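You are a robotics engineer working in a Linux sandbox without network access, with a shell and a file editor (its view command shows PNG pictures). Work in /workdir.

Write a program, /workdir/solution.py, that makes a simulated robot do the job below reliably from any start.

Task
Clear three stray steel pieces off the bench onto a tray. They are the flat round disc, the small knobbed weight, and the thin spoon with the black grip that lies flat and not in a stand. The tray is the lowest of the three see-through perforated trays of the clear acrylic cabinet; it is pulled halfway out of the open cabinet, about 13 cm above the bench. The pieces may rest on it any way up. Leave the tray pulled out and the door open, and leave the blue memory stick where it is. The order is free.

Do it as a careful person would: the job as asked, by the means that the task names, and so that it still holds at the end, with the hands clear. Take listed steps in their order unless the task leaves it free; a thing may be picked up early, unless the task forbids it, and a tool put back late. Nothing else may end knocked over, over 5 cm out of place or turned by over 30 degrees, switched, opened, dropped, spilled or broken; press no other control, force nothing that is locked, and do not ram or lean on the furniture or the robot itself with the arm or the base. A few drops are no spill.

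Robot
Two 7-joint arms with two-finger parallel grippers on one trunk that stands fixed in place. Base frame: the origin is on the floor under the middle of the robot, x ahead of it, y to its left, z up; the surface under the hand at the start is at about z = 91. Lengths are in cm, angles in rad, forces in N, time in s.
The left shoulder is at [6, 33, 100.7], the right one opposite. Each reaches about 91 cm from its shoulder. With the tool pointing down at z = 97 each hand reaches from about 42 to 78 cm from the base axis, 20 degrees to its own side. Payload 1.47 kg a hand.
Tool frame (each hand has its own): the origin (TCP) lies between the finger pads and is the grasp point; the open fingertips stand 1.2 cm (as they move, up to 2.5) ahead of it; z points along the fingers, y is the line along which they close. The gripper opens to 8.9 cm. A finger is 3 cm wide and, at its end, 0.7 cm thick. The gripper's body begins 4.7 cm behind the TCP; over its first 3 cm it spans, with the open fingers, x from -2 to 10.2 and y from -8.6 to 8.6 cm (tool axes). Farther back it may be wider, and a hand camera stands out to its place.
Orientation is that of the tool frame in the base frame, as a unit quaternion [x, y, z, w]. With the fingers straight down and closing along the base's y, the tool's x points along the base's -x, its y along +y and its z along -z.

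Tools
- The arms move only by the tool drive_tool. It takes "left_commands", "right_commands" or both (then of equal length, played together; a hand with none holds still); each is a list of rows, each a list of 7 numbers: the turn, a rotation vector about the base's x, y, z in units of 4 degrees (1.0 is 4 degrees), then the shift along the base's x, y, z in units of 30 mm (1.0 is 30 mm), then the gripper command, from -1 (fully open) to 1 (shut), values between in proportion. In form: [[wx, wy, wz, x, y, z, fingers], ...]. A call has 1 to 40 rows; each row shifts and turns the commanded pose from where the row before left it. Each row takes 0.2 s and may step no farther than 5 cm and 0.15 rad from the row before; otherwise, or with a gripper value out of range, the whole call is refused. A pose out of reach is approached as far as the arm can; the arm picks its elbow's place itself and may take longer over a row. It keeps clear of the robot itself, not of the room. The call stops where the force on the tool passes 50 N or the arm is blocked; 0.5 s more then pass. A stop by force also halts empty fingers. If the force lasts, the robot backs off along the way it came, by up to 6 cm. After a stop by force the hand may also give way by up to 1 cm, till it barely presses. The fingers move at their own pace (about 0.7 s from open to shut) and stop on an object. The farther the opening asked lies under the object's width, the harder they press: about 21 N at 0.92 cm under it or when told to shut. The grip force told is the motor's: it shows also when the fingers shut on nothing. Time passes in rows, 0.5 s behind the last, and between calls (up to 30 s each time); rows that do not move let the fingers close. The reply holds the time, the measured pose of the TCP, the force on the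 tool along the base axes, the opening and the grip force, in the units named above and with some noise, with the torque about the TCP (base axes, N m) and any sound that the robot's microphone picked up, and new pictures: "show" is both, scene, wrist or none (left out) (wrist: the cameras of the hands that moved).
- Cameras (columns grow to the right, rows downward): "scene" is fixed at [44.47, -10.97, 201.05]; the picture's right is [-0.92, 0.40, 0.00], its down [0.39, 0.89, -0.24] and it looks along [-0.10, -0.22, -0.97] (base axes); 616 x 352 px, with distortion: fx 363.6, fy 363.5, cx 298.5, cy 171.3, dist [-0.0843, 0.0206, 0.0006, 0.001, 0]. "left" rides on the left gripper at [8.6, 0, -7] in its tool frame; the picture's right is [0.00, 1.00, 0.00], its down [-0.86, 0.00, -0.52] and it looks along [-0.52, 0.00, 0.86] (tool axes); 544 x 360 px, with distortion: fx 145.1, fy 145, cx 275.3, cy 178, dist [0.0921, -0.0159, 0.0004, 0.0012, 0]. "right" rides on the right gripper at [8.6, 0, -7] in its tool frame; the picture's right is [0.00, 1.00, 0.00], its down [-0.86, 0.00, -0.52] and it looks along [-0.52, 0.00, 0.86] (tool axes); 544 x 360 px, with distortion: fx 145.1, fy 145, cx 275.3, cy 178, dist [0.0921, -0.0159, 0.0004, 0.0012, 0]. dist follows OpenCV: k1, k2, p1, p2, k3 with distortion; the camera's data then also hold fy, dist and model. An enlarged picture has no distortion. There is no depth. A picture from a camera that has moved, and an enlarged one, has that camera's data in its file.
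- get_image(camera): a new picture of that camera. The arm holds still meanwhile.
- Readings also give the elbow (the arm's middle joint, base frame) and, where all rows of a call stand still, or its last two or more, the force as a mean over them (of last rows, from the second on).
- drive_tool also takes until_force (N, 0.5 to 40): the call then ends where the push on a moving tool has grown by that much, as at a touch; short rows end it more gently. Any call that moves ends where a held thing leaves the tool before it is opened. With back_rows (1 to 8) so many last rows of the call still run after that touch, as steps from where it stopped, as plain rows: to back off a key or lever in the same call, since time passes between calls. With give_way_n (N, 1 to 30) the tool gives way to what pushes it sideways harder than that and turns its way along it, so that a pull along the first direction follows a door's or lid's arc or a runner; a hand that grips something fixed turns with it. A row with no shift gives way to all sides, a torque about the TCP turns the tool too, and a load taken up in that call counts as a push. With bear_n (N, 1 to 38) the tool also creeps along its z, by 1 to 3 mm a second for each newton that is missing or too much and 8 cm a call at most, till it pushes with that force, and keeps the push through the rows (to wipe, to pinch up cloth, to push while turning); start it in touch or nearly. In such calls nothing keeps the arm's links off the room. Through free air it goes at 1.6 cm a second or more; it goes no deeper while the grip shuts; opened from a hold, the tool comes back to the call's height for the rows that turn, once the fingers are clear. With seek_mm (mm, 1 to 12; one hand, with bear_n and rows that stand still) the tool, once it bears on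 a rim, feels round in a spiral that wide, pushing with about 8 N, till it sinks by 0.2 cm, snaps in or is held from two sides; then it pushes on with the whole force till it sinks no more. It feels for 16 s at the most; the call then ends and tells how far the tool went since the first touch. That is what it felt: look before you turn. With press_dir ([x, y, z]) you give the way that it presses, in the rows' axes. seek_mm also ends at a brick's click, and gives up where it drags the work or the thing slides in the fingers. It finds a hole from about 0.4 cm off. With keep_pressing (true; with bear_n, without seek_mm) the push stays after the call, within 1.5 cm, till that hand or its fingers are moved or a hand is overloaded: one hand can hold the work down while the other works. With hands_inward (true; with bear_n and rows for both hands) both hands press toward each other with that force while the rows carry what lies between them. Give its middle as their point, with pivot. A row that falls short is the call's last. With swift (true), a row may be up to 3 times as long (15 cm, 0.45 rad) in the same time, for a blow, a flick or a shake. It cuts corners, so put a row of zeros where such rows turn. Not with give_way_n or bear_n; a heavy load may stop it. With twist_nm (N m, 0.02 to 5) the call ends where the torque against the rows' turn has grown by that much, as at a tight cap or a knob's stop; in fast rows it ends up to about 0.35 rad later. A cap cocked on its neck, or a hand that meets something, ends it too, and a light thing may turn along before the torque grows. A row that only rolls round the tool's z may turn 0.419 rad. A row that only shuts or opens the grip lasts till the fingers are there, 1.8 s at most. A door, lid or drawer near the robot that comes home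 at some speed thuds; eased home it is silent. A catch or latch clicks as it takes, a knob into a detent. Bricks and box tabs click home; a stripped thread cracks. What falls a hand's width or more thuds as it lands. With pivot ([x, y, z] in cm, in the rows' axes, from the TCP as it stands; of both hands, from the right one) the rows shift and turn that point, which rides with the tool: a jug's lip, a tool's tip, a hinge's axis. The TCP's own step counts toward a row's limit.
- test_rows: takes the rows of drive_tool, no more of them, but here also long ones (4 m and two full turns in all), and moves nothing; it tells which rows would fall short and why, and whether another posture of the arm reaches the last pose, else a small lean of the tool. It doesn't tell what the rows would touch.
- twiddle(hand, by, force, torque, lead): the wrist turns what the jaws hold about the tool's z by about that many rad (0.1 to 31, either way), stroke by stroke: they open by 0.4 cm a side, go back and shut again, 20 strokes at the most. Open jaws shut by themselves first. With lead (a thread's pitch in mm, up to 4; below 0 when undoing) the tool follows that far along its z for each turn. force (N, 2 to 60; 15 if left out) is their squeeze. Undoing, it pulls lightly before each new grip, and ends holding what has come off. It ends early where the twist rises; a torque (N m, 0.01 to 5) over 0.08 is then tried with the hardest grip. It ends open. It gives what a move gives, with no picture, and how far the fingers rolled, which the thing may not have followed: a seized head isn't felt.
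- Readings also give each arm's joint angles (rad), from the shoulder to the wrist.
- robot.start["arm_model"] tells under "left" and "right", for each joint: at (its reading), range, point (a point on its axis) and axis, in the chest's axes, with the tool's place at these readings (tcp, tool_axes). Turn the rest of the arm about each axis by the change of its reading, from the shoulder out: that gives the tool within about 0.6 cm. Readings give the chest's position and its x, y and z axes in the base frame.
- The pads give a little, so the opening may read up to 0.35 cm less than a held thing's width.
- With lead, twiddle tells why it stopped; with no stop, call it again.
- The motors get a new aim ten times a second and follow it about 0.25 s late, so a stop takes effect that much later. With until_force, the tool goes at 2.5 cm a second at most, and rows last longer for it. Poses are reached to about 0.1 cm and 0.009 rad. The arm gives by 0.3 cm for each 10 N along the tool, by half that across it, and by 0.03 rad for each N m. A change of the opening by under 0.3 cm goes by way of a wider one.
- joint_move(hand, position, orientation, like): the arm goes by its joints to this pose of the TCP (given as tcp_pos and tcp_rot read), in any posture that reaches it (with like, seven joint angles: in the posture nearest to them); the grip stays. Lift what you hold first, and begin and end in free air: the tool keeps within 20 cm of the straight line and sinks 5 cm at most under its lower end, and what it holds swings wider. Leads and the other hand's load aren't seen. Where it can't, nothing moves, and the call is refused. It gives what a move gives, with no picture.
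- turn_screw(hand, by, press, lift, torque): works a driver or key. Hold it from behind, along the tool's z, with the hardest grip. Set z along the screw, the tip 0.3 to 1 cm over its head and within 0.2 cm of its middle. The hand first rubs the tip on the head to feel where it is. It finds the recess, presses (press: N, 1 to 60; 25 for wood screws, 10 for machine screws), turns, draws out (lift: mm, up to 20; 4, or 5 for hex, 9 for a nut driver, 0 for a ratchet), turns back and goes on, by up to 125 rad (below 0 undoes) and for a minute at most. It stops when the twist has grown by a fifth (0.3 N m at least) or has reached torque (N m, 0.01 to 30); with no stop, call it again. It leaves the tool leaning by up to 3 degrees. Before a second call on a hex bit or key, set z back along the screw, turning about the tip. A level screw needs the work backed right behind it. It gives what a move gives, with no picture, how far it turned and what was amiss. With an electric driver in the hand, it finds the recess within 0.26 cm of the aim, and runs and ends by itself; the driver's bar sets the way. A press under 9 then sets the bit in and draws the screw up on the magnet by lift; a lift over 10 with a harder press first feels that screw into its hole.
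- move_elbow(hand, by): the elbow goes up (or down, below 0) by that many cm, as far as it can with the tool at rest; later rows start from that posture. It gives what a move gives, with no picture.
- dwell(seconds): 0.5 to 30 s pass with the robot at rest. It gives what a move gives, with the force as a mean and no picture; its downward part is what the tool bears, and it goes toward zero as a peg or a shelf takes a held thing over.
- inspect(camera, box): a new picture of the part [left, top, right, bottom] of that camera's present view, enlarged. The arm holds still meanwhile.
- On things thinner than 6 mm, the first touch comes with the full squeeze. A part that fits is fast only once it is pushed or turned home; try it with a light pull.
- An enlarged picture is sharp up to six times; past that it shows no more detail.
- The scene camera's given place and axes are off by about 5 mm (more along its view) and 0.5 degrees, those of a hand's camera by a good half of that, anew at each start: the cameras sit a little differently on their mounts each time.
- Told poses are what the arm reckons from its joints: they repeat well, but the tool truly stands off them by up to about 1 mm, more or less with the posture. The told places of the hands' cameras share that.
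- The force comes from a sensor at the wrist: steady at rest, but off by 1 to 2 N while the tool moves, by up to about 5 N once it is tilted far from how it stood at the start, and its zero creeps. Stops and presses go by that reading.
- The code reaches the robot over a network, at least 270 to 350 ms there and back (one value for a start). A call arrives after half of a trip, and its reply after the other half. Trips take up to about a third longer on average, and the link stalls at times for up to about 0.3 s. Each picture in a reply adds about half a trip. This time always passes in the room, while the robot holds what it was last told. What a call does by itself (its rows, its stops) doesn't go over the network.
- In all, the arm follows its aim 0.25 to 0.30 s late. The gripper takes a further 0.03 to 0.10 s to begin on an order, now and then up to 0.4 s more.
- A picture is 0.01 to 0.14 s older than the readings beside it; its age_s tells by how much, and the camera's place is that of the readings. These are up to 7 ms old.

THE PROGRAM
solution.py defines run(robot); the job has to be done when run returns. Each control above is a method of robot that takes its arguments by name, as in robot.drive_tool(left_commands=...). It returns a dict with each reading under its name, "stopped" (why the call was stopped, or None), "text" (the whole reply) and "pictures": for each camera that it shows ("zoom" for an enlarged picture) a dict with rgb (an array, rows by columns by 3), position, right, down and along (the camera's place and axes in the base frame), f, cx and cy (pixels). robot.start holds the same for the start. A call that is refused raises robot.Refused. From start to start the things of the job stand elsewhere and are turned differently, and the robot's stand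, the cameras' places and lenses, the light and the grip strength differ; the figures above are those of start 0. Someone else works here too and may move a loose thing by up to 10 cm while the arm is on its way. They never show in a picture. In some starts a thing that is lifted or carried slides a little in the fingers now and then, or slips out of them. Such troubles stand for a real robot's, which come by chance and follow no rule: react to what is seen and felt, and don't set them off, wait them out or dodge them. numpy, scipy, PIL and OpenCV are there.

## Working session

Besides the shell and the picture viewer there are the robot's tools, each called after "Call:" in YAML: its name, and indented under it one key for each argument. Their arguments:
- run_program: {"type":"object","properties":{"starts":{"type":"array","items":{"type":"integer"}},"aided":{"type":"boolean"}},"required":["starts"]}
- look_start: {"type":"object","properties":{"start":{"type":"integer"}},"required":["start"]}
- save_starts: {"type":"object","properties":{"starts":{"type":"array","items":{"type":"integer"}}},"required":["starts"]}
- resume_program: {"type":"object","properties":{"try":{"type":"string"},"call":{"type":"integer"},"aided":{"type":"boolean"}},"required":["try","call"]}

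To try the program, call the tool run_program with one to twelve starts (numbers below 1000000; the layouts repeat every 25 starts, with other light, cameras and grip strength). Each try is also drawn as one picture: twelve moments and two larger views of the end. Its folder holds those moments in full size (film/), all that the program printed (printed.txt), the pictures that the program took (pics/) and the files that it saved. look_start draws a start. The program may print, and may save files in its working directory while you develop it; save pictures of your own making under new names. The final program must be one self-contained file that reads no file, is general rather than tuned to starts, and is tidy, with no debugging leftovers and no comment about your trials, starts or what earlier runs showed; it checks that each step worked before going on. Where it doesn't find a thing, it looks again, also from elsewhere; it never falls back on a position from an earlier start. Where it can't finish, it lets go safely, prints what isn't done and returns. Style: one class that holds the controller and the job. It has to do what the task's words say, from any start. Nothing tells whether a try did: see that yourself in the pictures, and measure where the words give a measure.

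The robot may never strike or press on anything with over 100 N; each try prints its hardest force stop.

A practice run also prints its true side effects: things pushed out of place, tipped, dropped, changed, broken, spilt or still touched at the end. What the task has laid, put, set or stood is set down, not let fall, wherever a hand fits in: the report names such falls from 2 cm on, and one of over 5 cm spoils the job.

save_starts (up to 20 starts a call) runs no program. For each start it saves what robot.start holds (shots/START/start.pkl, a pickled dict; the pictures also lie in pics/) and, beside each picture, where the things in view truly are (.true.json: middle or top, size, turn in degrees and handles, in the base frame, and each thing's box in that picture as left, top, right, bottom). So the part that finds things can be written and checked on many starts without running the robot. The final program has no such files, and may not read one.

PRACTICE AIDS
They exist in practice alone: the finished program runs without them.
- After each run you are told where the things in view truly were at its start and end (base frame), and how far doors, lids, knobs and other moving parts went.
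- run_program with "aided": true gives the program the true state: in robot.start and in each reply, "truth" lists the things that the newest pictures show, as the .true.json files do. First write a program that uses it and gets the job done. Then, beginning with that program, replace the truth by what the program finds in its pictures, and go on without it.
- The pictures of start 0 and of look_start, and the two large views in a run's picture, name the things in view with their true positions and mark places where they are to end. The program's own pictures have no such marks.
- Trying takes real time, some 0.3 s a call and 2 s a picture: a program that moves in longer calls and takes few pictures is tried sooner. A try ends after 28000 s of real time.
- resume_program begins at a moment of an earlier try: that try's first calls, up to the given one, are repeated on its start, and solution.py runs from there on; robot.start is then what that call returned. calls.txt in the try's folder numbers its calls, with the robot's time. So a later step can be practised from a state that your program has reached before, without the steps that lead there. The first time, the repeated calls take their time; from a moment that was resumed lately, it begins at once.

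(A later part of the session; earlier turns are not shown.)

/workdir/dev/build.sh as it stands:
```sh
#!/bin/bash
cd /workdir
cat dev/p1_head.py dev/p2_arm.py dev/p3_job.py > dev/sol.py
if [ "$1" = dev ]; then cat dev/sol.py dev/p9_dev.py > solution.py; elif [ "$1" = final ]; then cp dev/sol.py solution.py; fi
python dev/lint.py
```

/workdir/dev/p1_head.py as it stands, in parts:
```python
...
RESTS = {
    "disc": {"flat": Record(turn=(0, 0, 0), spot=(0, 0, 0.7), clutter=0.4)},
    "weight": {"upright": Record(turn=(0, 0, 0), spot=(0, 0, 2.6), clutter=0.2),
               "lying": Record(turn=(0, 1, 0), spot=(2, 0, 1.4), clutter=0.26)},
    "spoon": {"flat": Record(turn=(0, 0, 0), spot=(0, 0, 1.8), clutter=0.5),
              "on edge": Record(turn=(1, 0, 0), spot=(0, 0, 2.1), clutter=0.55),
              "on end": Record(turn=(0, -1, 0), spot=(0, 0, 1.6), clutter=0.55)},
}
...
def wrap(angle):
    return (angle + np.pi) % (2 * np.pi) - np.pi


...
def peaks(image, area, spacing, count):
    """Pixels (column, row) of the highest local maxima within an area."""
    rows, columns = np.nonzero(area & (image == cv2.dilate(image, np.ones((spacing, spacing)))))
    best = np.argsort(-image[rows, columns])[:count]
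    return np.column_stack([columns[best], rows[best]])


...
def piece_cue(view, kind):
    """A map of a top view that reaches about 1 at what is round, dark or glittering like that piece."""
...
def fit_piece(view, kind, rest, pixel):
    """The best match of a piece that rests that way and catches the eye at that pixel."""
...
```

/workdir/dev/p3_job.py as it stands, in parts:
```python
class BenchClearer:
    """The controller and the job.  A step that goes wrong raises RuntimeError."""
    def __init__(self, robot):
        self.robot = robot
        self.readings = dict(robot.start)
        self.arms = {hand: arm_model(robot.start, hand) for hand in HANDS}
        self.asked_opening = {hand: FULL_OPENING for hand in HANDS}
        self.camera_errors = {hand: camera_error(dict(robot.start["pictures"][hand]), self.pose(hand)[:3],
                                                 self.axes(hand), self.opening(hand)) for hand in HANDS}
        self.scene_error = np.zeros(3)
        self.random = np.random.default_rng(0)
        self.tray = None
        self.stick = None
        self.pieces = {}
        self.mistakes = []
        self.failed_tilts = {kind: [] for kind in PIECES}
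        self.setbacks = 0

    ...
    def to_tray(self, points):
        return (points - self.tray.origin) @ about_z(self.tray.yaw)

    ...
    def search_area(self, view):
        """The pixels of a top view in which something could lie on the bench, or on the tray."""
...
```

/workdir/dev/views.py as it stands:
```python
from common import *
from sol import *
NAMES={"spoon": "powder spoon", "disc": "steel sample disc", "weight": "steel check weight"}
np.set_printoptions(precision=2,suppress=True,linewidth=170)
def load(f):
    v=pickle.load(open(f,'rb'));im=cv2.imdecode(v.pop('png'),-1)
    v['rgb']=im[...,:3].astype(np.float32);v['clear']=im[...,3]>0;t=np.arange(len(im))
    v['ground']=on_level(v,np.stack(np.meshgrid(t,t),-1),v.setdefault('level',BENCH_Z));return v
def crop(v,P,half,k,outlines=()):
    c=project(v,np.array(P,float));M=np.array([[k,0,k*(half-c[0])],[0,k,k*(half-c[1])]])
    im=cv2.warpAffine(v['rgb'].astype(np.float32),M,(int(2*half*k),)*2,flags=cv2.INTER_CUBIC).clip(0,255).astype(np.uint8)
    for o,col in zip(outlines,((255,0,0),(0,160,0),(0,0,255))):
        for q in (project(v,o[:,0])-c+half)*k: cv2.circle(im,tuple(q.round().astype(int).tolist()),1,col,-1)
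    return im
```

```bash
cd /workdir; export OMP_NUM_THREADS=1 OPENBLAS_NUM_THREADS=1; dev/build.sh dev; cat > dev/e1.py <<'EOF'
from views import *
import glob
# per-rest scores of the spoon at its true place, for saved views
def job(v):
    B=BenchClearer.__new__(BenchClearer);B.tray=v['tray'];B.pieces={};B.stick=None;return B
for f in sys.argv[1:]:
    v=load(f);B=job(v);t=v['truth'].get('powder spoon')
    area=B.search_area(v);cue=piece_cue(v,'spoon')
    out=[]
    for px in peaks(cue,area&(cue>0.8),25,5):
        fits=[fit_piece(v,'spoon',r,tuple(px)) for r in RESTS['spoon']]
        b=max(fits,key=lambda x:x.score)
        if b.score>-0.08: out.append('%s y%d %s'%(b.origin.round(1),np.degrees(wrap(b.yaw)),' '.join('%.2f'%x.score for x in fits)))
    print(f.split('/')[-2][-3:],f[-8:-4],v['camera'][0],v['cuts'],t['centre'] if t else '',t.get('yaw') if t else '','|',' || '.join(out))
EOF
python dev/e1.py runs/025_start219/view{04,05,17,18,19,20,21,22,23,24}a.pkl runs/025_start219/view{104,105,107,108}b.pkl; grep "powder spoon" runs/025_start219/log.txt | tail -8
```

```text
long lines 0
219 w04a r 2 [58.0, -3.0, 92.4] 91.0 | [58.2 -7.8 91. ] y90 0.31 0.16 -0.16
219 w05a s 3 [58.0, -3.0, 92.4] 91.0 | [58.3 -7.9 91. ] y89 0.28 0.08 -0.13
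219 w17a l 1 [58.0, -3.0, 92.4] 91.0 | [58.1 -8.2 91. ] y90 0.39 0.12 -0.14 || [46.2  4.1 91. ] y-89 -0.04 -0.10 -0.33
219 w18a r 2 [59.0, -4.8, 97.2] -9.0 | [59.2 -4.7 91. ] y173 -0.08 -0.18 0.23
219 w19a s 3 [59.0, -4.8, 97.2] -9.0 | [59.2 -4.9 91. ] y-8 -0.06 -0.23 0.23
219 w20a l 2 [59.0, -4.8, 97.2] -9.0 | [59.  -4.7 91. ] y-97 -0.07 -0.22 -0.11
219 w21a l 2 [59.0, -4.8, 97.2] -9.0 | [59.1 -4.8 91. ] y-10 0.02 -0.17 0.32
219 w22a l 2 [59.0, -4.8, 97.2] -9.0 | [59.2 -4.9 91. ] y-8 -0.12 -0.20 0.20
219 w23a l 2 [59.0, -4.8, 97.2] -9.0 | 
219 w24a l 2 [59.0, -4.8, 97.2] -9.0 | 
219 104b l 2 [78.5, 5.3, 110.4] -4.0 | 
219 105b l 2 [78.5, 5.3, 110.4] -4.0 | [ 77.9   4.9 104.2] y-12 0.05 -0.06 -0.03 || [ 72.8 -23.  104.2] y-4 -0.05 -0.07 -0.38 || [ 72.1 -15.4 104.2] y-3 -0.09 -0.04 -0.31 || [ 72.8 -23.  104.2] y-3 -0.04 -0.07 -0.29
219 107b l 2 [78.5, 5.3, 110.4] -4.0 | [ 78.7   5.3 104.2] y-3 0.16 0.09 0.29
219 108b l 2 [78.5, 5.3, 110.4] -4.0 | 
      ~ powder spoon [58.1, -3.0, 92.4] -> [59.9, 0.4, 96.7] 138 -10.0
      ~ powder spoon [59.9, 0.4, 96.7] -> [59.0, -4.8, 97.2] 180 -9.0
      ~ powder spoon [59.0, -4.7, 97.2] -> [51.9, -3.6, 103.2] 180 -10.0
      ~ powder spoon [51.9, -3.6, 103.2] -> [55.3, -2.3, 103.1] 180 -9.0
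      ~ powder spoon [55.3, -2.3, 103.1] -> [78.4, 5.2, 114.4] 179 -4.0
      ~ powder spoon [78.4, 5.2, 114.4] -> [78.4, 5.2, 110.4] 179 -4.0
```

```bash
cd /workdir; export OMP_NUM_THREADS=1 OPENBLAS_NUM_THREADS=1; cat > dev/e2.py <<'EOF'
from views import *
import glob,time
def job(v):
    B=BenchClearer.__new__(BenchClearer);B.tray=v['tray'];B.pieces={};B.stick=None;return B
t0=time.time();res=[]
fs=[f for f in sorted(glob.glob('/workdir/runs/025_start*/view*.pkl')) if 'start219' not in f]
print(len(fs))
for f in fs:
    v=load(f)
    if v['tray'] is None or len(v['rgb'])>1300: continue
    B=job(v);area=B.search_area(v);cue=piece_cue(v,'spoon')
    for px in peaks(cue,area&(cue>0.8),25,5):
        b=fit_piece(v,'spoon','on end',tuple(px))
        res.append(b.score)
        if b.score>0.0: print(f[-20:],v['camera'],B.to_tray(b.origin).round(1),'%.2f'%b.score,'flat %.2f'%fit_piece(v,'spoon','flat',tuple(px)).score,flush=True)
    if time.time()-t0>500: print('cut at',f);break
print(len(res),np.percentile(res,[50,90,99,100]))
EOF
python dev/e2.py
```

```text
203
start203/view07a.pkl scene [-13.   -1.9  91. ] 0.05 flat 0.26
start203/view10a.pkl scene [-12.3  -1.6  91. ] 0.02 flat 0.25
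start203/view14a.pkl right [-12.1  -1.5  91. ] 0.13 flat 0.21
start203/view15a.pkl right [  7.5  13.  104.2] 0.10 flat 0.25
start203/view19a.pkl scene [ 7.  13.2 91. ] 0.23 flat 0.32
start203/view19b.pkl scene [  7.1  13.1 104.2] 0.33 flat 0.38
start212/view13b.pkl scene [ 14.   10.1 104.2] 0.04 flat 0.32
start213/view05a.pkl scene [-12.1  -1.8  91. ] 0.23 flat 0.27
start213/view13b.pkl scene [ 14.3  10.3 104.2] 0.07 flat 0.44
start214/view05a.pkl scene [-12.2  -1.7  91. ] 0.03 flat 0.39
start214/view14b.pkl scene [ 14.3  10.9 104.2] 0.05 flat 0.44
start215/view04a.pkl right [-12.4  -2.2  91. ] 0.15 flat 0.34
start215/view05a.pkl scene [-12.1  -1.5  91. ] 0.19 flat 0.42
start215/view09a.pkl right [-12.2  -1.8  91. ] 0.23 flat 0.35
start215/view10a.pkl scene [-12.1  -1.5  91. ] 0.21 flat 0.41
start215/view15b.pkl scene [ 14.2  10.7 104.2] 0.01 flat 0.47
start215/view19b.pkl scene [ 14.1  10.8 104.2] 0.01 flat 0.46
start217/view04a.pkl left [-10.8  -2.1  91. ] 0.22 flat 0.35
start217/view07a.pkl left [-12.2  -1.5  91. ] 0.17 flat 0.31
start217/view13a.pkl right [-12.4  -1.4  91. ] 0.13 flat 0.35
start217/view14a.pkl right [  5.2  13.1 104.2] 0.13 flat 0.38
start217/view15b.pkl left [  5.6  13.2 104.2] 0.14 flat 0.24
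start218/view13a.pkl scene [14.   8.1 91. ] 0.05 flat 0.21
start218/view13b.pkl scene [ 14.1  10.4 104.2] 0.04 flat 0.38
start220/view05a.pkl scene [-12.2  -1.8  91. ] 0.01 flat 0.36
start220/view13b.pkl scene [ 14.3  10.2 104.2] 0.18 flat 0.43
start221/view04a.pkl left [-10.7  -0.9  91. ] 0.22 flat 0.28
start221/view09a.pkl left [-12.1  -2.   91. ] 0.14 flat 0.26
start222/view15a.pkl scene [14.5 11.9 91. ] 0.23 flat 0.31
start222/view15b.pkl scene [ 14.5  10.4 104.2] 0.30 flat 0.44
204 [-0.23  0.05  0.23  0.33]
```

```bash
cd /workdir; export OMP_NUM_THREADS=1 OPENBLAS_NUM_THREADS=1; cat dev/plan1.py; python dev/plan2.py 0 6 12 13 18 19 20
```

```text
from common import *
from sol import *
import time
np.set_printoptions(precision=1,suppress=True,linewidth=170)
def make(s):
    d=pickle.load(open(f'shots/{s}/start.pkl','rb'))
    B=BenchClearer(Record(start=d));c,u,v=true_frame(s);T=truth(s)
    B.tray=Record(origin=c+17.2*u,yaw=np.arctan2(-u[1],-u[0]))
    B.stick=B.from_tray(np.array(list(product((-.1,2.1),np.linspace(26.5,34.5,5),(91,92.2)))))
    P=lambda k,r,o,y=0:Record(kind=k,rest=r,origin=np.array([*o[:2],91.]),yaw=y)
    B.pieces=dict(spoon=P('spoon','flat',B.from_tray((-12.4,-1.7,0)),B.tray.yaw+np.radians(95)),disc=P('disc','flat',T['steel sample disc']['centre']),weight=P('weight','upright',T['steel check weight']['centre']))
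    return B
def settle(B,p,pl):
    drop=pl.drop;turn=drop[3]-pl.grasp[3]
    p.origin=drop[:3]+about_z(turn)@(p.origin-pl.grasp[:3]);p.yaw+=turn
if __name__=='__main__':
  for s in map(int,sys.argv[1:] or range(25)):
    B=make(s);t=time.time();print(s,end=' ')
    while plans:={k:B.plan(p) for k,p in B.pieces.items() if not B.is_done(k)}:
        k=min(plans,key=lambda k:plans[k].cost);p=B.pieces[k];pl=plans[k]
        if np.isinf(pl.cost): print('|',list(plans),'NONE',end=' ');break
        settle(B,p,pl)
        print('|',k[0],pl.hand[0],'%.1f h%d>%d t%d'%(pl.cost,np.degrees(wrap(pl.grasp[3]-B.tray.yaw)),np.degrees(wrap(pl.way[-1][3]-B.tray.yaw)),round(np.degrees(pl.grasp[4]))),B.to_tray(p.origin)[:2],end=' ')
    print('%.1fs'%(time.time()-t))
0 [11, 10] r0/20 n5 g8 | [0, -30] n2 g8 | wr2.9 n6 g4 | dr1.9 n4 g4 | sr3.7 n3 g6 | r0/20 n4 g5 |  n2 g8 | 18s
6 [10, 11] r0/32 n6 g10 | [0, 30] n2 g5 | wl2.7 n4 g2 | dl1.0 n3 g5 | sl1.7 n3 g4 | r0/32 n4 g3 |  n2 g5 | 9s
12 [11, 11] r0/32 n6 g10 | [0, 29] n2 g8 | wr0.9 n3 g7 | dl0.9 n4 g6 | sl1.8 n2 g4 | r0/32 n5 g4 |  n2 g8 | 14s
13 [11, 11] r0/32 n6 g10 | [0, 15] n1 g3 | wr1.0 n2 g7 | dr1.1 n3 g6 | sl2.3 n4 g4 | r0/32 n3 g3 |  n1 g3 | 15s
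18 [10, 4] l0/32 n9 g4 | [30, 45] n3 g6 | wl0.8 n2 g6 | dl0.8 n6 g5 | sl1.8 n2 g4 | l0/32 n3 g5 |  n3 g6 | 11s
19 [8, 8] r0/32 n6 g8 | [0, 30] n2 g5 | wl0.8 n2 g7 | dl0.9 n2 g6 | sl1.8 n3 g4 | r0/32 n5 g4 |  n2 g5 | 14s
20 [7, 7] r0/32 n6 g7 | [0, 30] n2 g5 | wl0.8 n3 g5 | dl0.9 n2 g5 | sl1.7 n3 g4 | r0/32 n5 g4 |  n2 g5 | 12s
```

```bash
cd /workdir; sed -i 's/spot=(0, 0, 1.6), clutter=0.55)/spot=(0, 0, 1.6), clutter=0.64)/' dev/p1_head.py; grep -n '"on end"' dev/p1_head.py; dev/build.sh dev; cat dev/lg.sh; df -h /workdir | tail -1; free -m
```

```text
81:              "on end": Record(turn=(0, -1, 0), spot=(0, 0, 1.6), clutter=0.64)},
94:    ("spoon", "on end"): [Hold(3.2, 0.0, 2.4), Hold(2.8, 0.7, 2.4, np.pi / 2)],
long lines 0
#!/bin/bash
# short log of runs
for d in "$@"; do echo "== $d"; grep -v "^    #" $d/log.txt | grep -v "~\|^cam\|^tray" | sed 's/  */ /g; s/ 91\. \]/]/g; s/\[ /[/g; s/ \]/]/g; s/ flat//g; s/ upright//g; s/ y4 / /g; s/ y4[89] / /g; s/ -\?0\.\]/]/g; s/ stick.*//; s/^\(pick.*t-\?[0-9]*\) \[.*/\1/' | awk '/^ view/{printf "v%s ", $2; next}{print}'; done
/dev/vda        252G  6.6G   75G   9% /
               total        used        free      shared  buff/cache   available
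Mem:            3984         365        3299          13         555        3619
Swap:              0           0           0
```

Call:
run_program:
  starts: [216,219,218,220,213,212,244,269]
  aided: true

```text
start 216: the program ran to its end; ended at 217 s after 103 calls; force stops 0; side effects: none; picture: runs/026_start216/film.png
truly, at the start (base frame, cm): powder spoon middle [58.0, 2.0, 92.4], turned 91.0 degrees; lower acrylic shelf top [87.2, -3.4, 104.2], turned -94.0 degrees; steel sample disc middle [66.1, 18.2, 91.4], turned 46.0 degrees; steel check weight middle [51.3, 10.7, 93.0], turned -110.0 degrees; acrylic cabinet door middle [65.5, -23.9, 116.3], turned to 100.0 degrees (shut 0.0, open 100.0)
truly, at the end (base frame, cm): powder spoon middle [79.8, 7.6, 105.6], turned -173.0 degrees; lower acrylic shelf top [87.2, -3.4, 104.2], turned -94.0 degrees; steel sample disc middle [77.8, 0.3, 104.6], turned 13.0 degrees; steel check weight middle [77.2, -7.2, 106.2], turned -98.0 degrees; acrylic cabinet door middle [65.5, -23.9, 116.3], turned to 100.0 degrees (shut 0.0, open 100.0)
truly, parts that move: acrylic cabinet door turns from 0 (shut) to 100 (open) degrees: 100 at the start, 100 to 100 on the way, 100 at the end; lower acrylic tray slides from 0 (shut) to 170 (open) mm: 170 at the start, 170 to 170 on the way, 170 at the end; middle acrylic tray slides from 0 (shut) to 170 (open) mm: 0 at the start, 0 to 0 on the way, 0 at the end; top acrylic tray slides from 0 (shut) to 170 (open) mm: 0 at the start, 0 to 0 on the way, 0 at the end; green water tap turns from 0 (shut) to 180 (open) degrees: 0 at the start, 0 to 0 on the way, 0 at the end
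All three pieces are on the tray.

start 219: the program ran to its end; ended at 393 s after 180 calls; force stops 0; side effects: none; picture: runs/026_start219/film.png
truly, at the start (base frame, cm): powder spoon middle [58.0, -3.0, 92.4], turned 91.0 degrees; lower acrylic shelf top [87.2, -8.4, 104.2], turned -94.0 degrees; steel sample disc middle [50.2, 5.1, 91.4], turned 84.0 degrees; steel check weight middle [71.0, 31.2, 93.0], turned -114.0 degrees; acrylic cabinet door middle [65.5, -28.9, 116.3], turned to 100.0 degrees (shut 0.0, open 100.0)
truly, at the end (base frame, cm): powder spoon middle [79.6, 2.5, 105.6], turned -173.0 degrees; lower acrylic shelf top [87.2, -8.4, 104.2], turned -94.0 degrees; steel sample disc middle [75.5, -6.8, 104.6], turned 177.0 degrees; steel check weight middle [75.1, -11.8, 106.2], turned -98.0 degrees; acrylic cabinet door middle [65.5, -28.9, 116.3], turned to 100.0 degrees (shut 0.0, open 100.0)
truly, parts that move: acrylic cabinet door turns from 0 (shut) to 100 (open) degrees: 100 at the start, 100 to 100 on the way, 100 at the end; lower acrylic tray slides from 0 (shut) to 170 (open) mm: 170 at the start, 170 to 170 on the way, 170 at the end; top acrylic tray slides from 0 (shut) to 170 (open) mm: 0 at the start, 0 to 0 on the way, 0 at the end; middle acrylic tray slides from 0 (shut) to 170 (open) mm: 0 at the start, 0 to 0 on the way, 0 at the end; balance power key slides from 0 (shut) to 2 (open) mm: -0 at the start, -0 to -0 on the way, -0 at the end; balance tare key slides from 0 (shut) to 2 (open) mm: -0 at the start, -0 to -0 on the way, -0 at the end; balance calibrate key slides from 0 (shut) to 2 (open) mm: -0 at the start, -0 to -0 on the way, -0 at the end; balance print key slides from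 0 (shut) to 2 (open) mm: -0 at the start, -0 to -0 on the way, -0 at the end
Looking again: stopped in row 16 (left hand): the held thing left the tool; the commanded pose is now the measured one
Looking again: stopped in row 5 (left hand): the held thing left the tool; the commanded pose is now the measured one
All three pieces are on the tray.

start 218: the program ran to its end; ended at 318 s after 152 calls; force stops 0; side effects: none; picture: runs/026_start218/film.png
truly, at the start (base frame, cm): powder spoon middle [38.0, -13.0, 92.4], turned 91.0 degrees; lower acrylic shelf top [67.2, -18.4, 104.2], turned -94.0 degrees; steel sample disc middle [29.0, 22.2, 91.4], turned -176.0 degrees; steel check weight middle [60.8, 3.4, 93.0], turned 83.0 degrees; acrylic cabinet door middle [45.5, -38.9, 116.3], turned to 100.0 degrees (shut 0.0, open 100.0); lower acrylic tray middle [66.4, -18.4, 103.9], slid to 17.0 (shut 0.0, open 17.0); blue memory stick middle [53.0, 12.8, 91.5], turned -90.0 degrees
truly, at the end (base frame, cm): powder spoon middle [60.1, -6.0, 105.6], turned 176.0 degrees; lower acrylic shelf top [67.2, -18.4, 104.2], turned -94.0 degrees; steel sample disc middle [55.8, -14.6, 104.6], turned 157.0 degrees; steel check weight middle [59.3, -22.2, 106.2], turned 79.0 degrees; balance front door middle [59.2, 62.0, 109.9], slid to 0.0 (shut 0.0, open 16.0); acrylic cabinet door middle [45.5, -38.9, 116.3], turned to 100.0 degrees (shut 0.0, open 100.0)
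truly, parts that move: acrylic cabinet door turns from 0 (shut) to 100 (open) degrees: 100 at the start, 100 to 100 on the way, 100 at the end; lower acrylic tray slides from 0 (shut) to 170 (open) mm: 170 at the start, 170 to 170 on the way, 170 at the end; top acrylic tray slides from 0 (shut) to 170 (open) mm: 0 at the start, 0 to 0 on the way, 0 at the end; middle acrylic tray slides from 0 (shut) to 170 (open) mm: 0 at the start, 0 to 0 on the way, 0 at the end; balance power key slides from 0 (shut) to 2 (open) mm: -0 at the start, -0 to -0 on the way, -0 at the end; balance tare key slides from 0 (shut) to 2 (open) mm: -0 at the start, -0 to -0 on the way, -0 at the end; balance front door slides from 0 (shut) to 160 (open) mm: 0 at the start, 0 to 0 on the way, 0 at the end; balance calibrate key slides from 0 (shut) to 2 (open) mm: -0 at the start, -0 to -0 on the way, -0 at the end
Looking again: the fingers missed the disc
All three pieces are on the tray.

start 220: the program ran to its end; ended at 226 s after 104 calls; force stops 0; side effects: none; picture: runs/026_start220/film.png
truly, at the start (base frame, cm): powder spoon middle [58.0, -3.0, 92.4], turned 91.0 degrees; lower acrylic shelf top [87.2, -8.4, 104.2], turned -94.0 degrees; steel sample disc middle [47.8, 22.0, 91.4], turned -57.0 degrees; steel check weight middle [72.6, 13.8, 93.0], turned -84.0 degrees; acrylic cabinet door middle [65.5, -28.9, 116.3], turned to 100.0 degrees (shut 0.0, open 100.0)
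truly, at the end (base frame, cm): powder spoon middle [79.9, 2.5, 105.6], turned -173.0 degrees; lower acrylic shelf top [87.2, -8.4, 104.2], turned -94.0 degrees; steel sample disc middle [77.9, -4.8, 104.6], turned -42.0 degrees; steel check weight middle [75.2, -12.0, 106.2], turned -101.0 degrees; acrylic cabinet door middle [65.5, -28.9, 116.3], turned to 100.0 degrees (shut 0.0, open 100.0)
truly, parts that move: acrylic cabinet door turns from 0 (shut) to 100 (open) degrees: 100 at the start, 100 to 100 on the way, 100 at the end; lower acrylic tray slides from 0 (shut) to 170 (open) mm: 170 at the start, 170 to 170 on the way, 170 at the end; top acrylic tray slides from 0 (shut) to 170 (open) mm: 0 at the start, 0 to 0 on the way, 0 at the end; middle acrylic tray slides from 0 (shut) to 170 (open) mm: 0 at the start, 0 to 0 on the way, 0 at the end; balance power key slides from 0 (shut) to 2 (open) mm: -0 at the start, -0 to -0 on the way, -0 at the end; balance tare key slides from 0 (shut) to 2 (open) mm: -0 at the start, -0 to -0 on the way, -0 at the end; balance calibrate key slides from 0 (shut) to 2 (open) mm: -0 at the start, -0 to -0 on the way, -0 at the end; green water tap turns from 0 (shut) to 180 (open) degrees: 0 at the start, 0 to 0 on the way, 0 at the end
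All three pieces are on the tray.

start 213: the program ran to its end; ended at 223 s after 106 calls; force stops 0; side effects: none; picture: runs/026_start213/film.png
truly, at the start (base frame, cm): powder spoon middle [58.0, -8.0, 92.4], turned 91.0 degrees; lower acrylic shelf top [87.2, -13.4, 104.2], turned -94.0 degrees; steel sample disc middle [59.2, 21.8, 91.4], turned -88.0 degrees; steel check weight middle [49.5, -2.5, 93.0], turned 146.0 degrees; acrylic cabinet door middle [65.5, -33.9, 116.3], turned to 100.0 degrees (shut 0.0, open 100.0)
truly, at the end (base frame, cm): powder spoon middle [80.0, -1.2, 105.6], turned 176.0 degrees; lower acrylic shelf top [87.2, -13.4, 104.2], turned -94.0 degrees; steel sample disc middle [78.1, -7.2, 104.6], turned -153.0 degrees; steel check weight middle [75.1, -16.8, 106.2], turned 97.0 degrees; acrylic cabinet door middle [65.5, -33.9, 116.3], turned to 100.0 degrees (shut 0.0, open 100.0)
truly, parts that move: acrylic cabinet door turns from 0 (shut) to 100 (open) degrees: 100 at the start, 100 to 100 on the way, 100 at the end; lower acrylic tray slides from 0 (shut) to 170 (open) mm: 170 at the start, 170 to 170 on the way, 170 at the end; middle acrylic tray slides from 0 (shut) to 170 (open) mm: 0 at the start, 0 to 0 on the way, 0 at the end; top acrylic tray slides from 0 (shut) to 170 (open) mm: 0 at the start, 0 to 0 on the way, 0 at the end; balance power key slides from 0 (shut) to 2 (open) mm: -0 at the start, -0 to -0 on the way, -0 at the end; balance tare key slides from 0 (shut) to 2 (open) mm: -0 at the start, -0 to -0 on the way, -0 at the end; balance calibrate key slides from 0 (shut) to 2 (open) mm: -0 at the start, -0 to -0 on the way, -0 at the end
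All three pieces are on the tray.

start 212: the program ran to its end; ended at 235 s after 108 calls; force stops 0; side effects: none; picture: runs/026_start212/film.png
truly, at the start (base frame, cm): powder spoon middle [53.0, -8.0, 92.4], turned 91.0 degrees; lower acrylic shelf top [82.2, -13.4, 104.2], turned -94.0 degrees; steel sample disc middle [46.3, 36.1, 91.4], turned -8.0 degrees; steel check weight middle [59.5, 19.6, 93.0], turned -101.0 degrees; acrylic cabinet door middle [60.5, -33.9, 116.3], turned to 100.0 degrees (shut 0.0, open 100.0)
truly, at the end (base frame, cm): powder spoon middle [74.9, -2.6, 105.6], turned -173.0 degrees; lower acrylic shelf top [82.2, -13.4, 104.2], turned -94.0 degrees; steel sample disc middle [74.9, -9.9, 104.6], turned 2.0 degrees; steel check weight middle [70.1, -17.3, 106.2], turned 165.0 degrees; acrylic cabinet door middle [60.5, -33.9, 116.3], turned to 100.0 degrees (shut 0.0, open 100.0)
truly, parts that move: acrylic cabinet door turns from 0 (shut) to 100 (open) degrees: 100 at the start, 100 to 100 on the way, 100 at the end; lower acrylic tray slides from 0 (shut) to 170 (open) mm: 170 at the start, 170 to 170 on the way, 170 at the end; top acrylic tray slides from 0 (shut) to 170 (open) mm: 0 at the start, 0 to 0 on the way, 0 at the end; middle acrylic tray slides from 0 (shut) to 170 (open) mm: 0 at the start, 0 to 0 on the way, 0 at the end; balance power key slides from 0 (shut) to 2 (open) mm: -0 at the start, -0 to -0 on the way, -0 at the end; balance tare key slides from 0 (shut) to 2 (open) mm: -0 at the start, -0 to -0 on the way, -0 at the end; green water tap turns from 0 (shut) to 180 (open) degrees: 0 at the start, 0 to 0 on the way, 0 at the end; balance front door slides from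 0 (shut) to 160 (open) mm: 0 at the start, 0 to 0 on the way, 0 at the end
All three pieces are on the tray.

start 244: the program ran to its end; ended at 226 s after 104 calls; force stops 0; side effects: none; picture: runs/026_start244/film.png
truly, at the start (base frame, cm): powder spoon middle [58.0, -3.0, 92.4], turned 91.0 degrees; lower acrylic shelf top [87.2, -8.4, 104.2], turned -94.0 degrees; steel sample disc middle [50.2, 5.1, 91.4], turned 84.0 degrees; steel check weight middle [71.0, 31.2, 93.0], turned -114.0 degrees; acrylic cabinet door middle [65.5, -28.9, 116.3], turned to 100.0 degrees (shut 0.0, open 100.0)
truly, at the end (base frame, cm): powder spoon middle [79.7, 2.8, 105.6], turned -173.0 degrees; lower acrylic shelf top [87.2, -8.4, 104.2], turned -94.0 degrees; steel sample disc middle [77.8, -4.4, 104.6], turned 50.0 degrees; steel check weight middle [75.3, -11.8, 106.2], turned -102.0 degrees; acrylic cabinet door middle [65.5, -28.9, 116.3], turned to 100.0 degrees (shut 0.0, open 100.0)
truly, parts that move: acrylic cabinet door turns from 0 (shut) to 100 (open) degrees: 100 at the start, 100 to 100 on the way, 100 at the end; lower acrylic tray slides from 0 (shut) to 170 (open) mm: 170 at the start, 170 to 170 on the way, 170 at the end; top acrylic tray slides from 0 (shut) to 170 (open) mm: 0 at the start, 0 to 0 on the way, 0 at the end; middle acrylic tray slides from 0 (shut) to 170 (open) mm: 0 at the start, 0 to 0 on the way, 0 at the end; balance power key slides from 0 (shut) to 2 (open) mm: -0 at the start, -0 to -0 on the way, -0 at the end; balance tare key slides from 0 (shut) to 2 (open) mm: -0 at the start, -0 to -0 on the way, -0 at the end; balance calibrate key slides from 0 (shut) to 2 (open) mm: -0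 at the start, -0 to -0 on the way, -0 at the end; balance print key slides from 0 (shut) to 2 (open) mm: -0 at the start, -0 to -0 on the way, -0 at the end
All three pieces are on the tray.

start 269: the program ran to its end; ended at 314 s after 141 calls; force stops 0; side effects: none; picture: runs/026_start269/film.png
truly, at the start (base frame, cm): powder spoon middle [58.0, -3.0, 92.4], turned 91.0 degrees; lower acrylic shelf top [87.2, -8.4, 104.2], turned -94.0 degrees; steel sample disc middle [50.2, 5.1, 91.4], turned 84.0 degrees; steel check weight middle [71.0, 31.2, 93.0], turned -114.0 degrees; acrylic cabinet door middle [65.5, -28.9, 116.3], turned to 100.0 degrees (shut 0.0, open 100.0)
truly, at the end (base frame, cm): powder spoon middle [79.7, 2.5, 105.6], turned -173.0 degrees; lower acrylic shelf top [87.2, -8.4, 104.2], turned -94.0 degrees; steel sample disc middle [75.5, -7.0, 104.6], turned 81.0 degrees; steel check weight middle [74.9, -11.9, 106.2], turned -102.0 degrees; acrylic cabinet door middle [65.5, -28.9, 116.3], turned to 100.0 degrees (shut 0.0, open 100.0)
truly, parts that move: acrylic cabinet door turns from 0 (shut) to 100 (open) degrees: 100 at the start, 100 to 100 on the way, 100 at the end; lower acrylic tray slides from 0 (shut) to 170 (open) mm: 170 at the start, 170 to 170 on the way, 170 at the end; top acrylic tray slides from 0 (shut) to 170 (open) mm: 0 at the start, 0 to 0 on the way, 0 at the end; middle acrylic tray slides from 0 (shut) to 170 (open) mm: 0 at the start, 0 to 0 on the way, 0 at the end; balance power key slides from 0 (shut) to 2 (open) mm: -0 at the start, -0 to -0 on the way, -0 at the end; balance tare key slides from 0 (shut) to 2 (open) mm: -0 at the start, -0 to -0 on the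 way, -0 at the end; balance calibrate key slides from 0 (shut) to 2 (open) mm: -0 at the start, -0 to -0 on the way, -0 at the end; balance print key slides from 0 (shut) to 2 (open) mm: -0 at the start, -0 to -0 on the way, -0 at the end
Looking again: stopped in row 9 (left hand): the held thing left the tool; the commanded pose is now the measured one
All three pieces are on the tray.
```

```bash
cd /workdir; grep -v "^    #\|^  view\|from \[" runs/026_start219/log.txt | cut -c1-220; echo; grep "~\|TROUBLE" runs/026_start269/log.txt | cut -c1-200; tail -qn1 runs/026_*/log.txt
```

```text
cam {'left': array([ 0.35,  0.23, -0.2 ]), 'right': array([-0.03,  0.05, -0.2 ])}
tray namespace(score=0.6442688781588379, origin=array([70.37, -6.9 ,  0.  ]), yaw=np.float64(-0.06379997195478172))
refined 0.68 [-0.05 -0.21  0.  ] shelf [ 16.94  -0.04 104.2 ] -4.2
identify 12s spoon flat [-12.   -1.6  91. ] y94 s0.59 err[0.2 0.2 0. ] | disc flat [-20.6  11.1  91. ] y4 s0.91 err[0.3 0.3 0. ] | weight upright [-2.3 38.5 91. ] y4 s0.40 err[-0.2  0.2 -0. ] stick [ 0.38 30.91]
close weight upright [-1.9 38.1 91. ] y4 s0.37 err[ 0.2 -0.1 -0. ]
pick weight left w2.2/5.0 cost 0.8 h-41>-30 t45 [70.52 31.69 94.15] [ 74.53 -11.5  107.35]
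      ~ steel check weight [71.0, 31.2, 93.0] -> [66.5, 35.7, 100.0] 0 -113.0
      ~ steel check weight [66.5, 35.7, 100.0] -> [69.9, 16.6, 99.9] 1 -106.0
      ~ steel check weight [69.9, 16.6, 99.9] -> [75.2, -11.9, 108.8] 0 -98.0
      ~ steel check weight [75.2, -11.9, 108.8] -> [75.1, -11.9, 106.2] 0 -98.0
close weight upright [  5.4  -4.4 104.2] y4 s0.43 err[ 0.3 -0.2 -0. ]
close disc flat [-20.8  10.7  91. ] y4 s0.51 err[ 0.2 -0.   0. ]
pick disc left w5.0/7.8 cost 1.0 h-11>-45 t45 [49.85  5.2  93.65] [ 77.54  -4.25 106.85]
      ~ steel sample disc [50.2, 5.1, 91.4] -> [50.8, 6.3, 91.4] 0 72.0
TROUBLE stopped in row 16 (left hand): the held thing left the tool; the commanded pose is now the measured one
refined 0.65 [-0.11 -0.48  0.  ] shelf [ 16.93   0.15 104.2 ] -3.8
identify 7s spoon flat [-12.1  -1.7  91. ] y92 s0.56 err[ 0.3 -0.4  0. ] | disc flat [-20.   12.5  91. ] y3 s0.80 err[0.4 0.1 0. ] | weight upright [  5.3  -4.1 104.2] y3 s0.96 err[ 0.2 -0.1 -0. ] stick [ 0.5  30.92]
close spoon flat [-12.2  -1.6  91. ] y93 s0.37 err[ 0.  -0.2  0. ]
pick spoon left w3.2/6.0 cost 1.8 h-86>0 t55 [58.04 -7.16 93.97] [ 83.83   2.2  107.17]
      ~ powder spoon [58.0, -3.0, 92.4] -> [58.6, 4.3, 96.2] 83 84.0
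      ~ powder spoon [58.6, 4.3, 96.2] -> [61.1, 4.4, 96.2] 83 99.0
      ~ powder spoon [61.1, 4.4, 96.2] -> [79.7, 2.4, 107.7] 83 174.0
      ~ powder spoon [79.7, 2.4, 107.7] -> [79.6, 2.5, 105.3] 85 174.0
      ~ powder spoon [79.6, 2.5, 105.3] -> [79.6, 2.5, 105.6] 90 150.0
close spoon flat [ 13.8  10.5 104.2] y-179 s0.44 err[ 0.2 -0.1  0. ]
close disc flat [-20.2  12.4  91. ] y3 s0.50 err[ 0.2 -0.   0. ]
pick disc left w5.0/7.8 cost 2.9 h-26>-60 t45 [50.47  6.54 93.65] [ 75.37  -6.77 106.85]
      ~ steel sample disc [50.8, 6.3, 91.4] -> [51.0, 9.1, 98.4] 1 72.0
      ~ steel sample disc [51.0, 9.1, 98.4] -> [62.4, 1.5, 98.0] 1 54.0
      ~ steel sample disc [62.4, 1.5, 98.0] -> [58.0, -2.5, 91.4] 180 -152.0
TROUBLE stopped in row 5 (left hand): the held thing left the tool; the commanded pose is now the measured one
refined 0.64 [-0.11 -0.27  0.  ] shelf [ 16.95  -0.02 104.2 ] -4.0
identify 8s spoon flat [ 13.9  10.5 104.2] y-179 s0.84 err[0.3 0.1 0. ] | disc flat [-12.4   3.9  91. ] y4 s0.83 err[0.2 0.1 0. ] | weight upright [  5.3  -4.2 104.2] y4 s1.00 err[ 0.2  0.1 -0. ] stick [ 0.41 30.88]
close disc flat [-12.5   3.9  91. ] y4 s0.53 err[0.1 0.1 0. ]
pick disc left w5.0/7.8 cost 2.9 h-26>-60 t55 [57.34 -1.97 93.51] [ 75.21  -6.24 106.71]
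      ~ steel sample disc [58.0, -2.4, 91.4] -> [58.2, 0.8, 97.1] 176 -150.0
      ~ steel sample disc [58.2, 0.8, 97.1] -> [64.1, -1.6, 97.2] 176 -161.0
      ~ steel sample disc [64.1, -1.6, 97.2] -> [75.5, -7.0, 107.5] 176 176.0
      ~ steel sample disc [75.5, -7.0, 107.5] -> [75.5, -6.8, 104.7] 177 176.0
close disc flat [  5.3   0.6 104.2] y4 s0.57 err[ 0.1 -0.2  0. ]
refined 0.59 [-0.11 -0.27  0.  ] shelf [ 16.95  -0.02 104.2 ] -4.0
identify 9s spoon flat [ 13.8  10.5 104.2] y-179 s0.81 err[0.2 0.1 0. ] | disc flat [  5.3   0.9 104.2] y4 s1.07 err[0.2 0.1 0. ] | weight upright [  5.3  -4.2 104.2] y4 s0.93 err[ 0.2  0.1 -0. ] stick [ 0.39 30.9 ]
end real 806 cpu 129 sim 388

      ~ steel check weight [71.0, 31.2, 93.0] -> [66.4, 35.7, 99.9] 0 -114.0
      ~ steel check weight [66.4, 35.7, 99.9] -> [69.9, 16.6, 100.1] 1 -110.0
      ~ steel check weight [69.9, 16.6, 100.1] -> [75.0, -11.8, 109.2] 0 -103.0
      ~ steel check weight [75.0, -11.8, 109.2] -> [74.9, -11.9, 106.2] 0 -103.0
TROUBLE stopped in row 9 (left hand): the held thing left the tool; the commanded pose is now the measured one
      ~ powder spoon [58.0, -3.0, 92.4] -> [58.5, 4.3, 98.3] 90 176.0
      ~ powder spoon [58.5, 4.3, 98.3] -> [61.0, 4.4, 98.2] 90 15.0
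      ~ powder spoon [61.0, 4.4, 98.2] -> [79.8, 2.5, 109.8] 90 -61.0
      ~ powder spoon [79.8, 2.5, 109.8] -> [79.7, 2.4, 105.6] 90 -46.0
      ~ steel sample disc [50.2, 5.3, 91.4] -> [50.4, 10.5, 98.2] 0 85.0
      ~ steel sample disc [50.4, 10.5, 98.2] -> [62.2, 2.2, 98.4] 0 84.0
      ~ steel sample disc [62.2, 2.2, 98.4] -> [75.5, -7.0, 107.5] 0 81.0
      ~ steel sample disc [75.5, -7.0, 107.5] -> [75.5, -7.0, 104.6] 0 81.0
end real 507 cpu 69 sim 229
end real 470 cpu 74 sim 218
end real 464 cpu 64 sim 212
end real 630 cpu 92 sim 313
end real 806 cpu 129 sim 388
end real 483 cpu 63 sim 219
end real 495 cpu 71 sim 220
end real 647 cpu 102 sim 308
```

```bash
cd /workdir; python - <<'EOF'
import re
p='dev/p3_job.py';s=open(p).read()
old="""            self.tray = None
            raise RuntimeError("the hand camera"""
assert s.count(old)==1
s=s.replace(old,"""            self.tray, self.pieces = None, {}
            raise RuntimeError("the hand camera""")
open(p,'w').write(s)
EOF
dev/build.sh final; cp solution.py dev/solution_final_c.py; grep -n "open(\|pickle\|truth\|print(" solution.py; grep -c "^class " solution.py; python -c "import solution"; wc -l solution.py
```

```text
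long lines 0
1325:                print(f"Looking again: {trouble}")
1327:        print(f"Not done: not seen on the tray: {', '.join(left)}." if left else "All three pieces are on the tray.")
1
1331 solution.py
```

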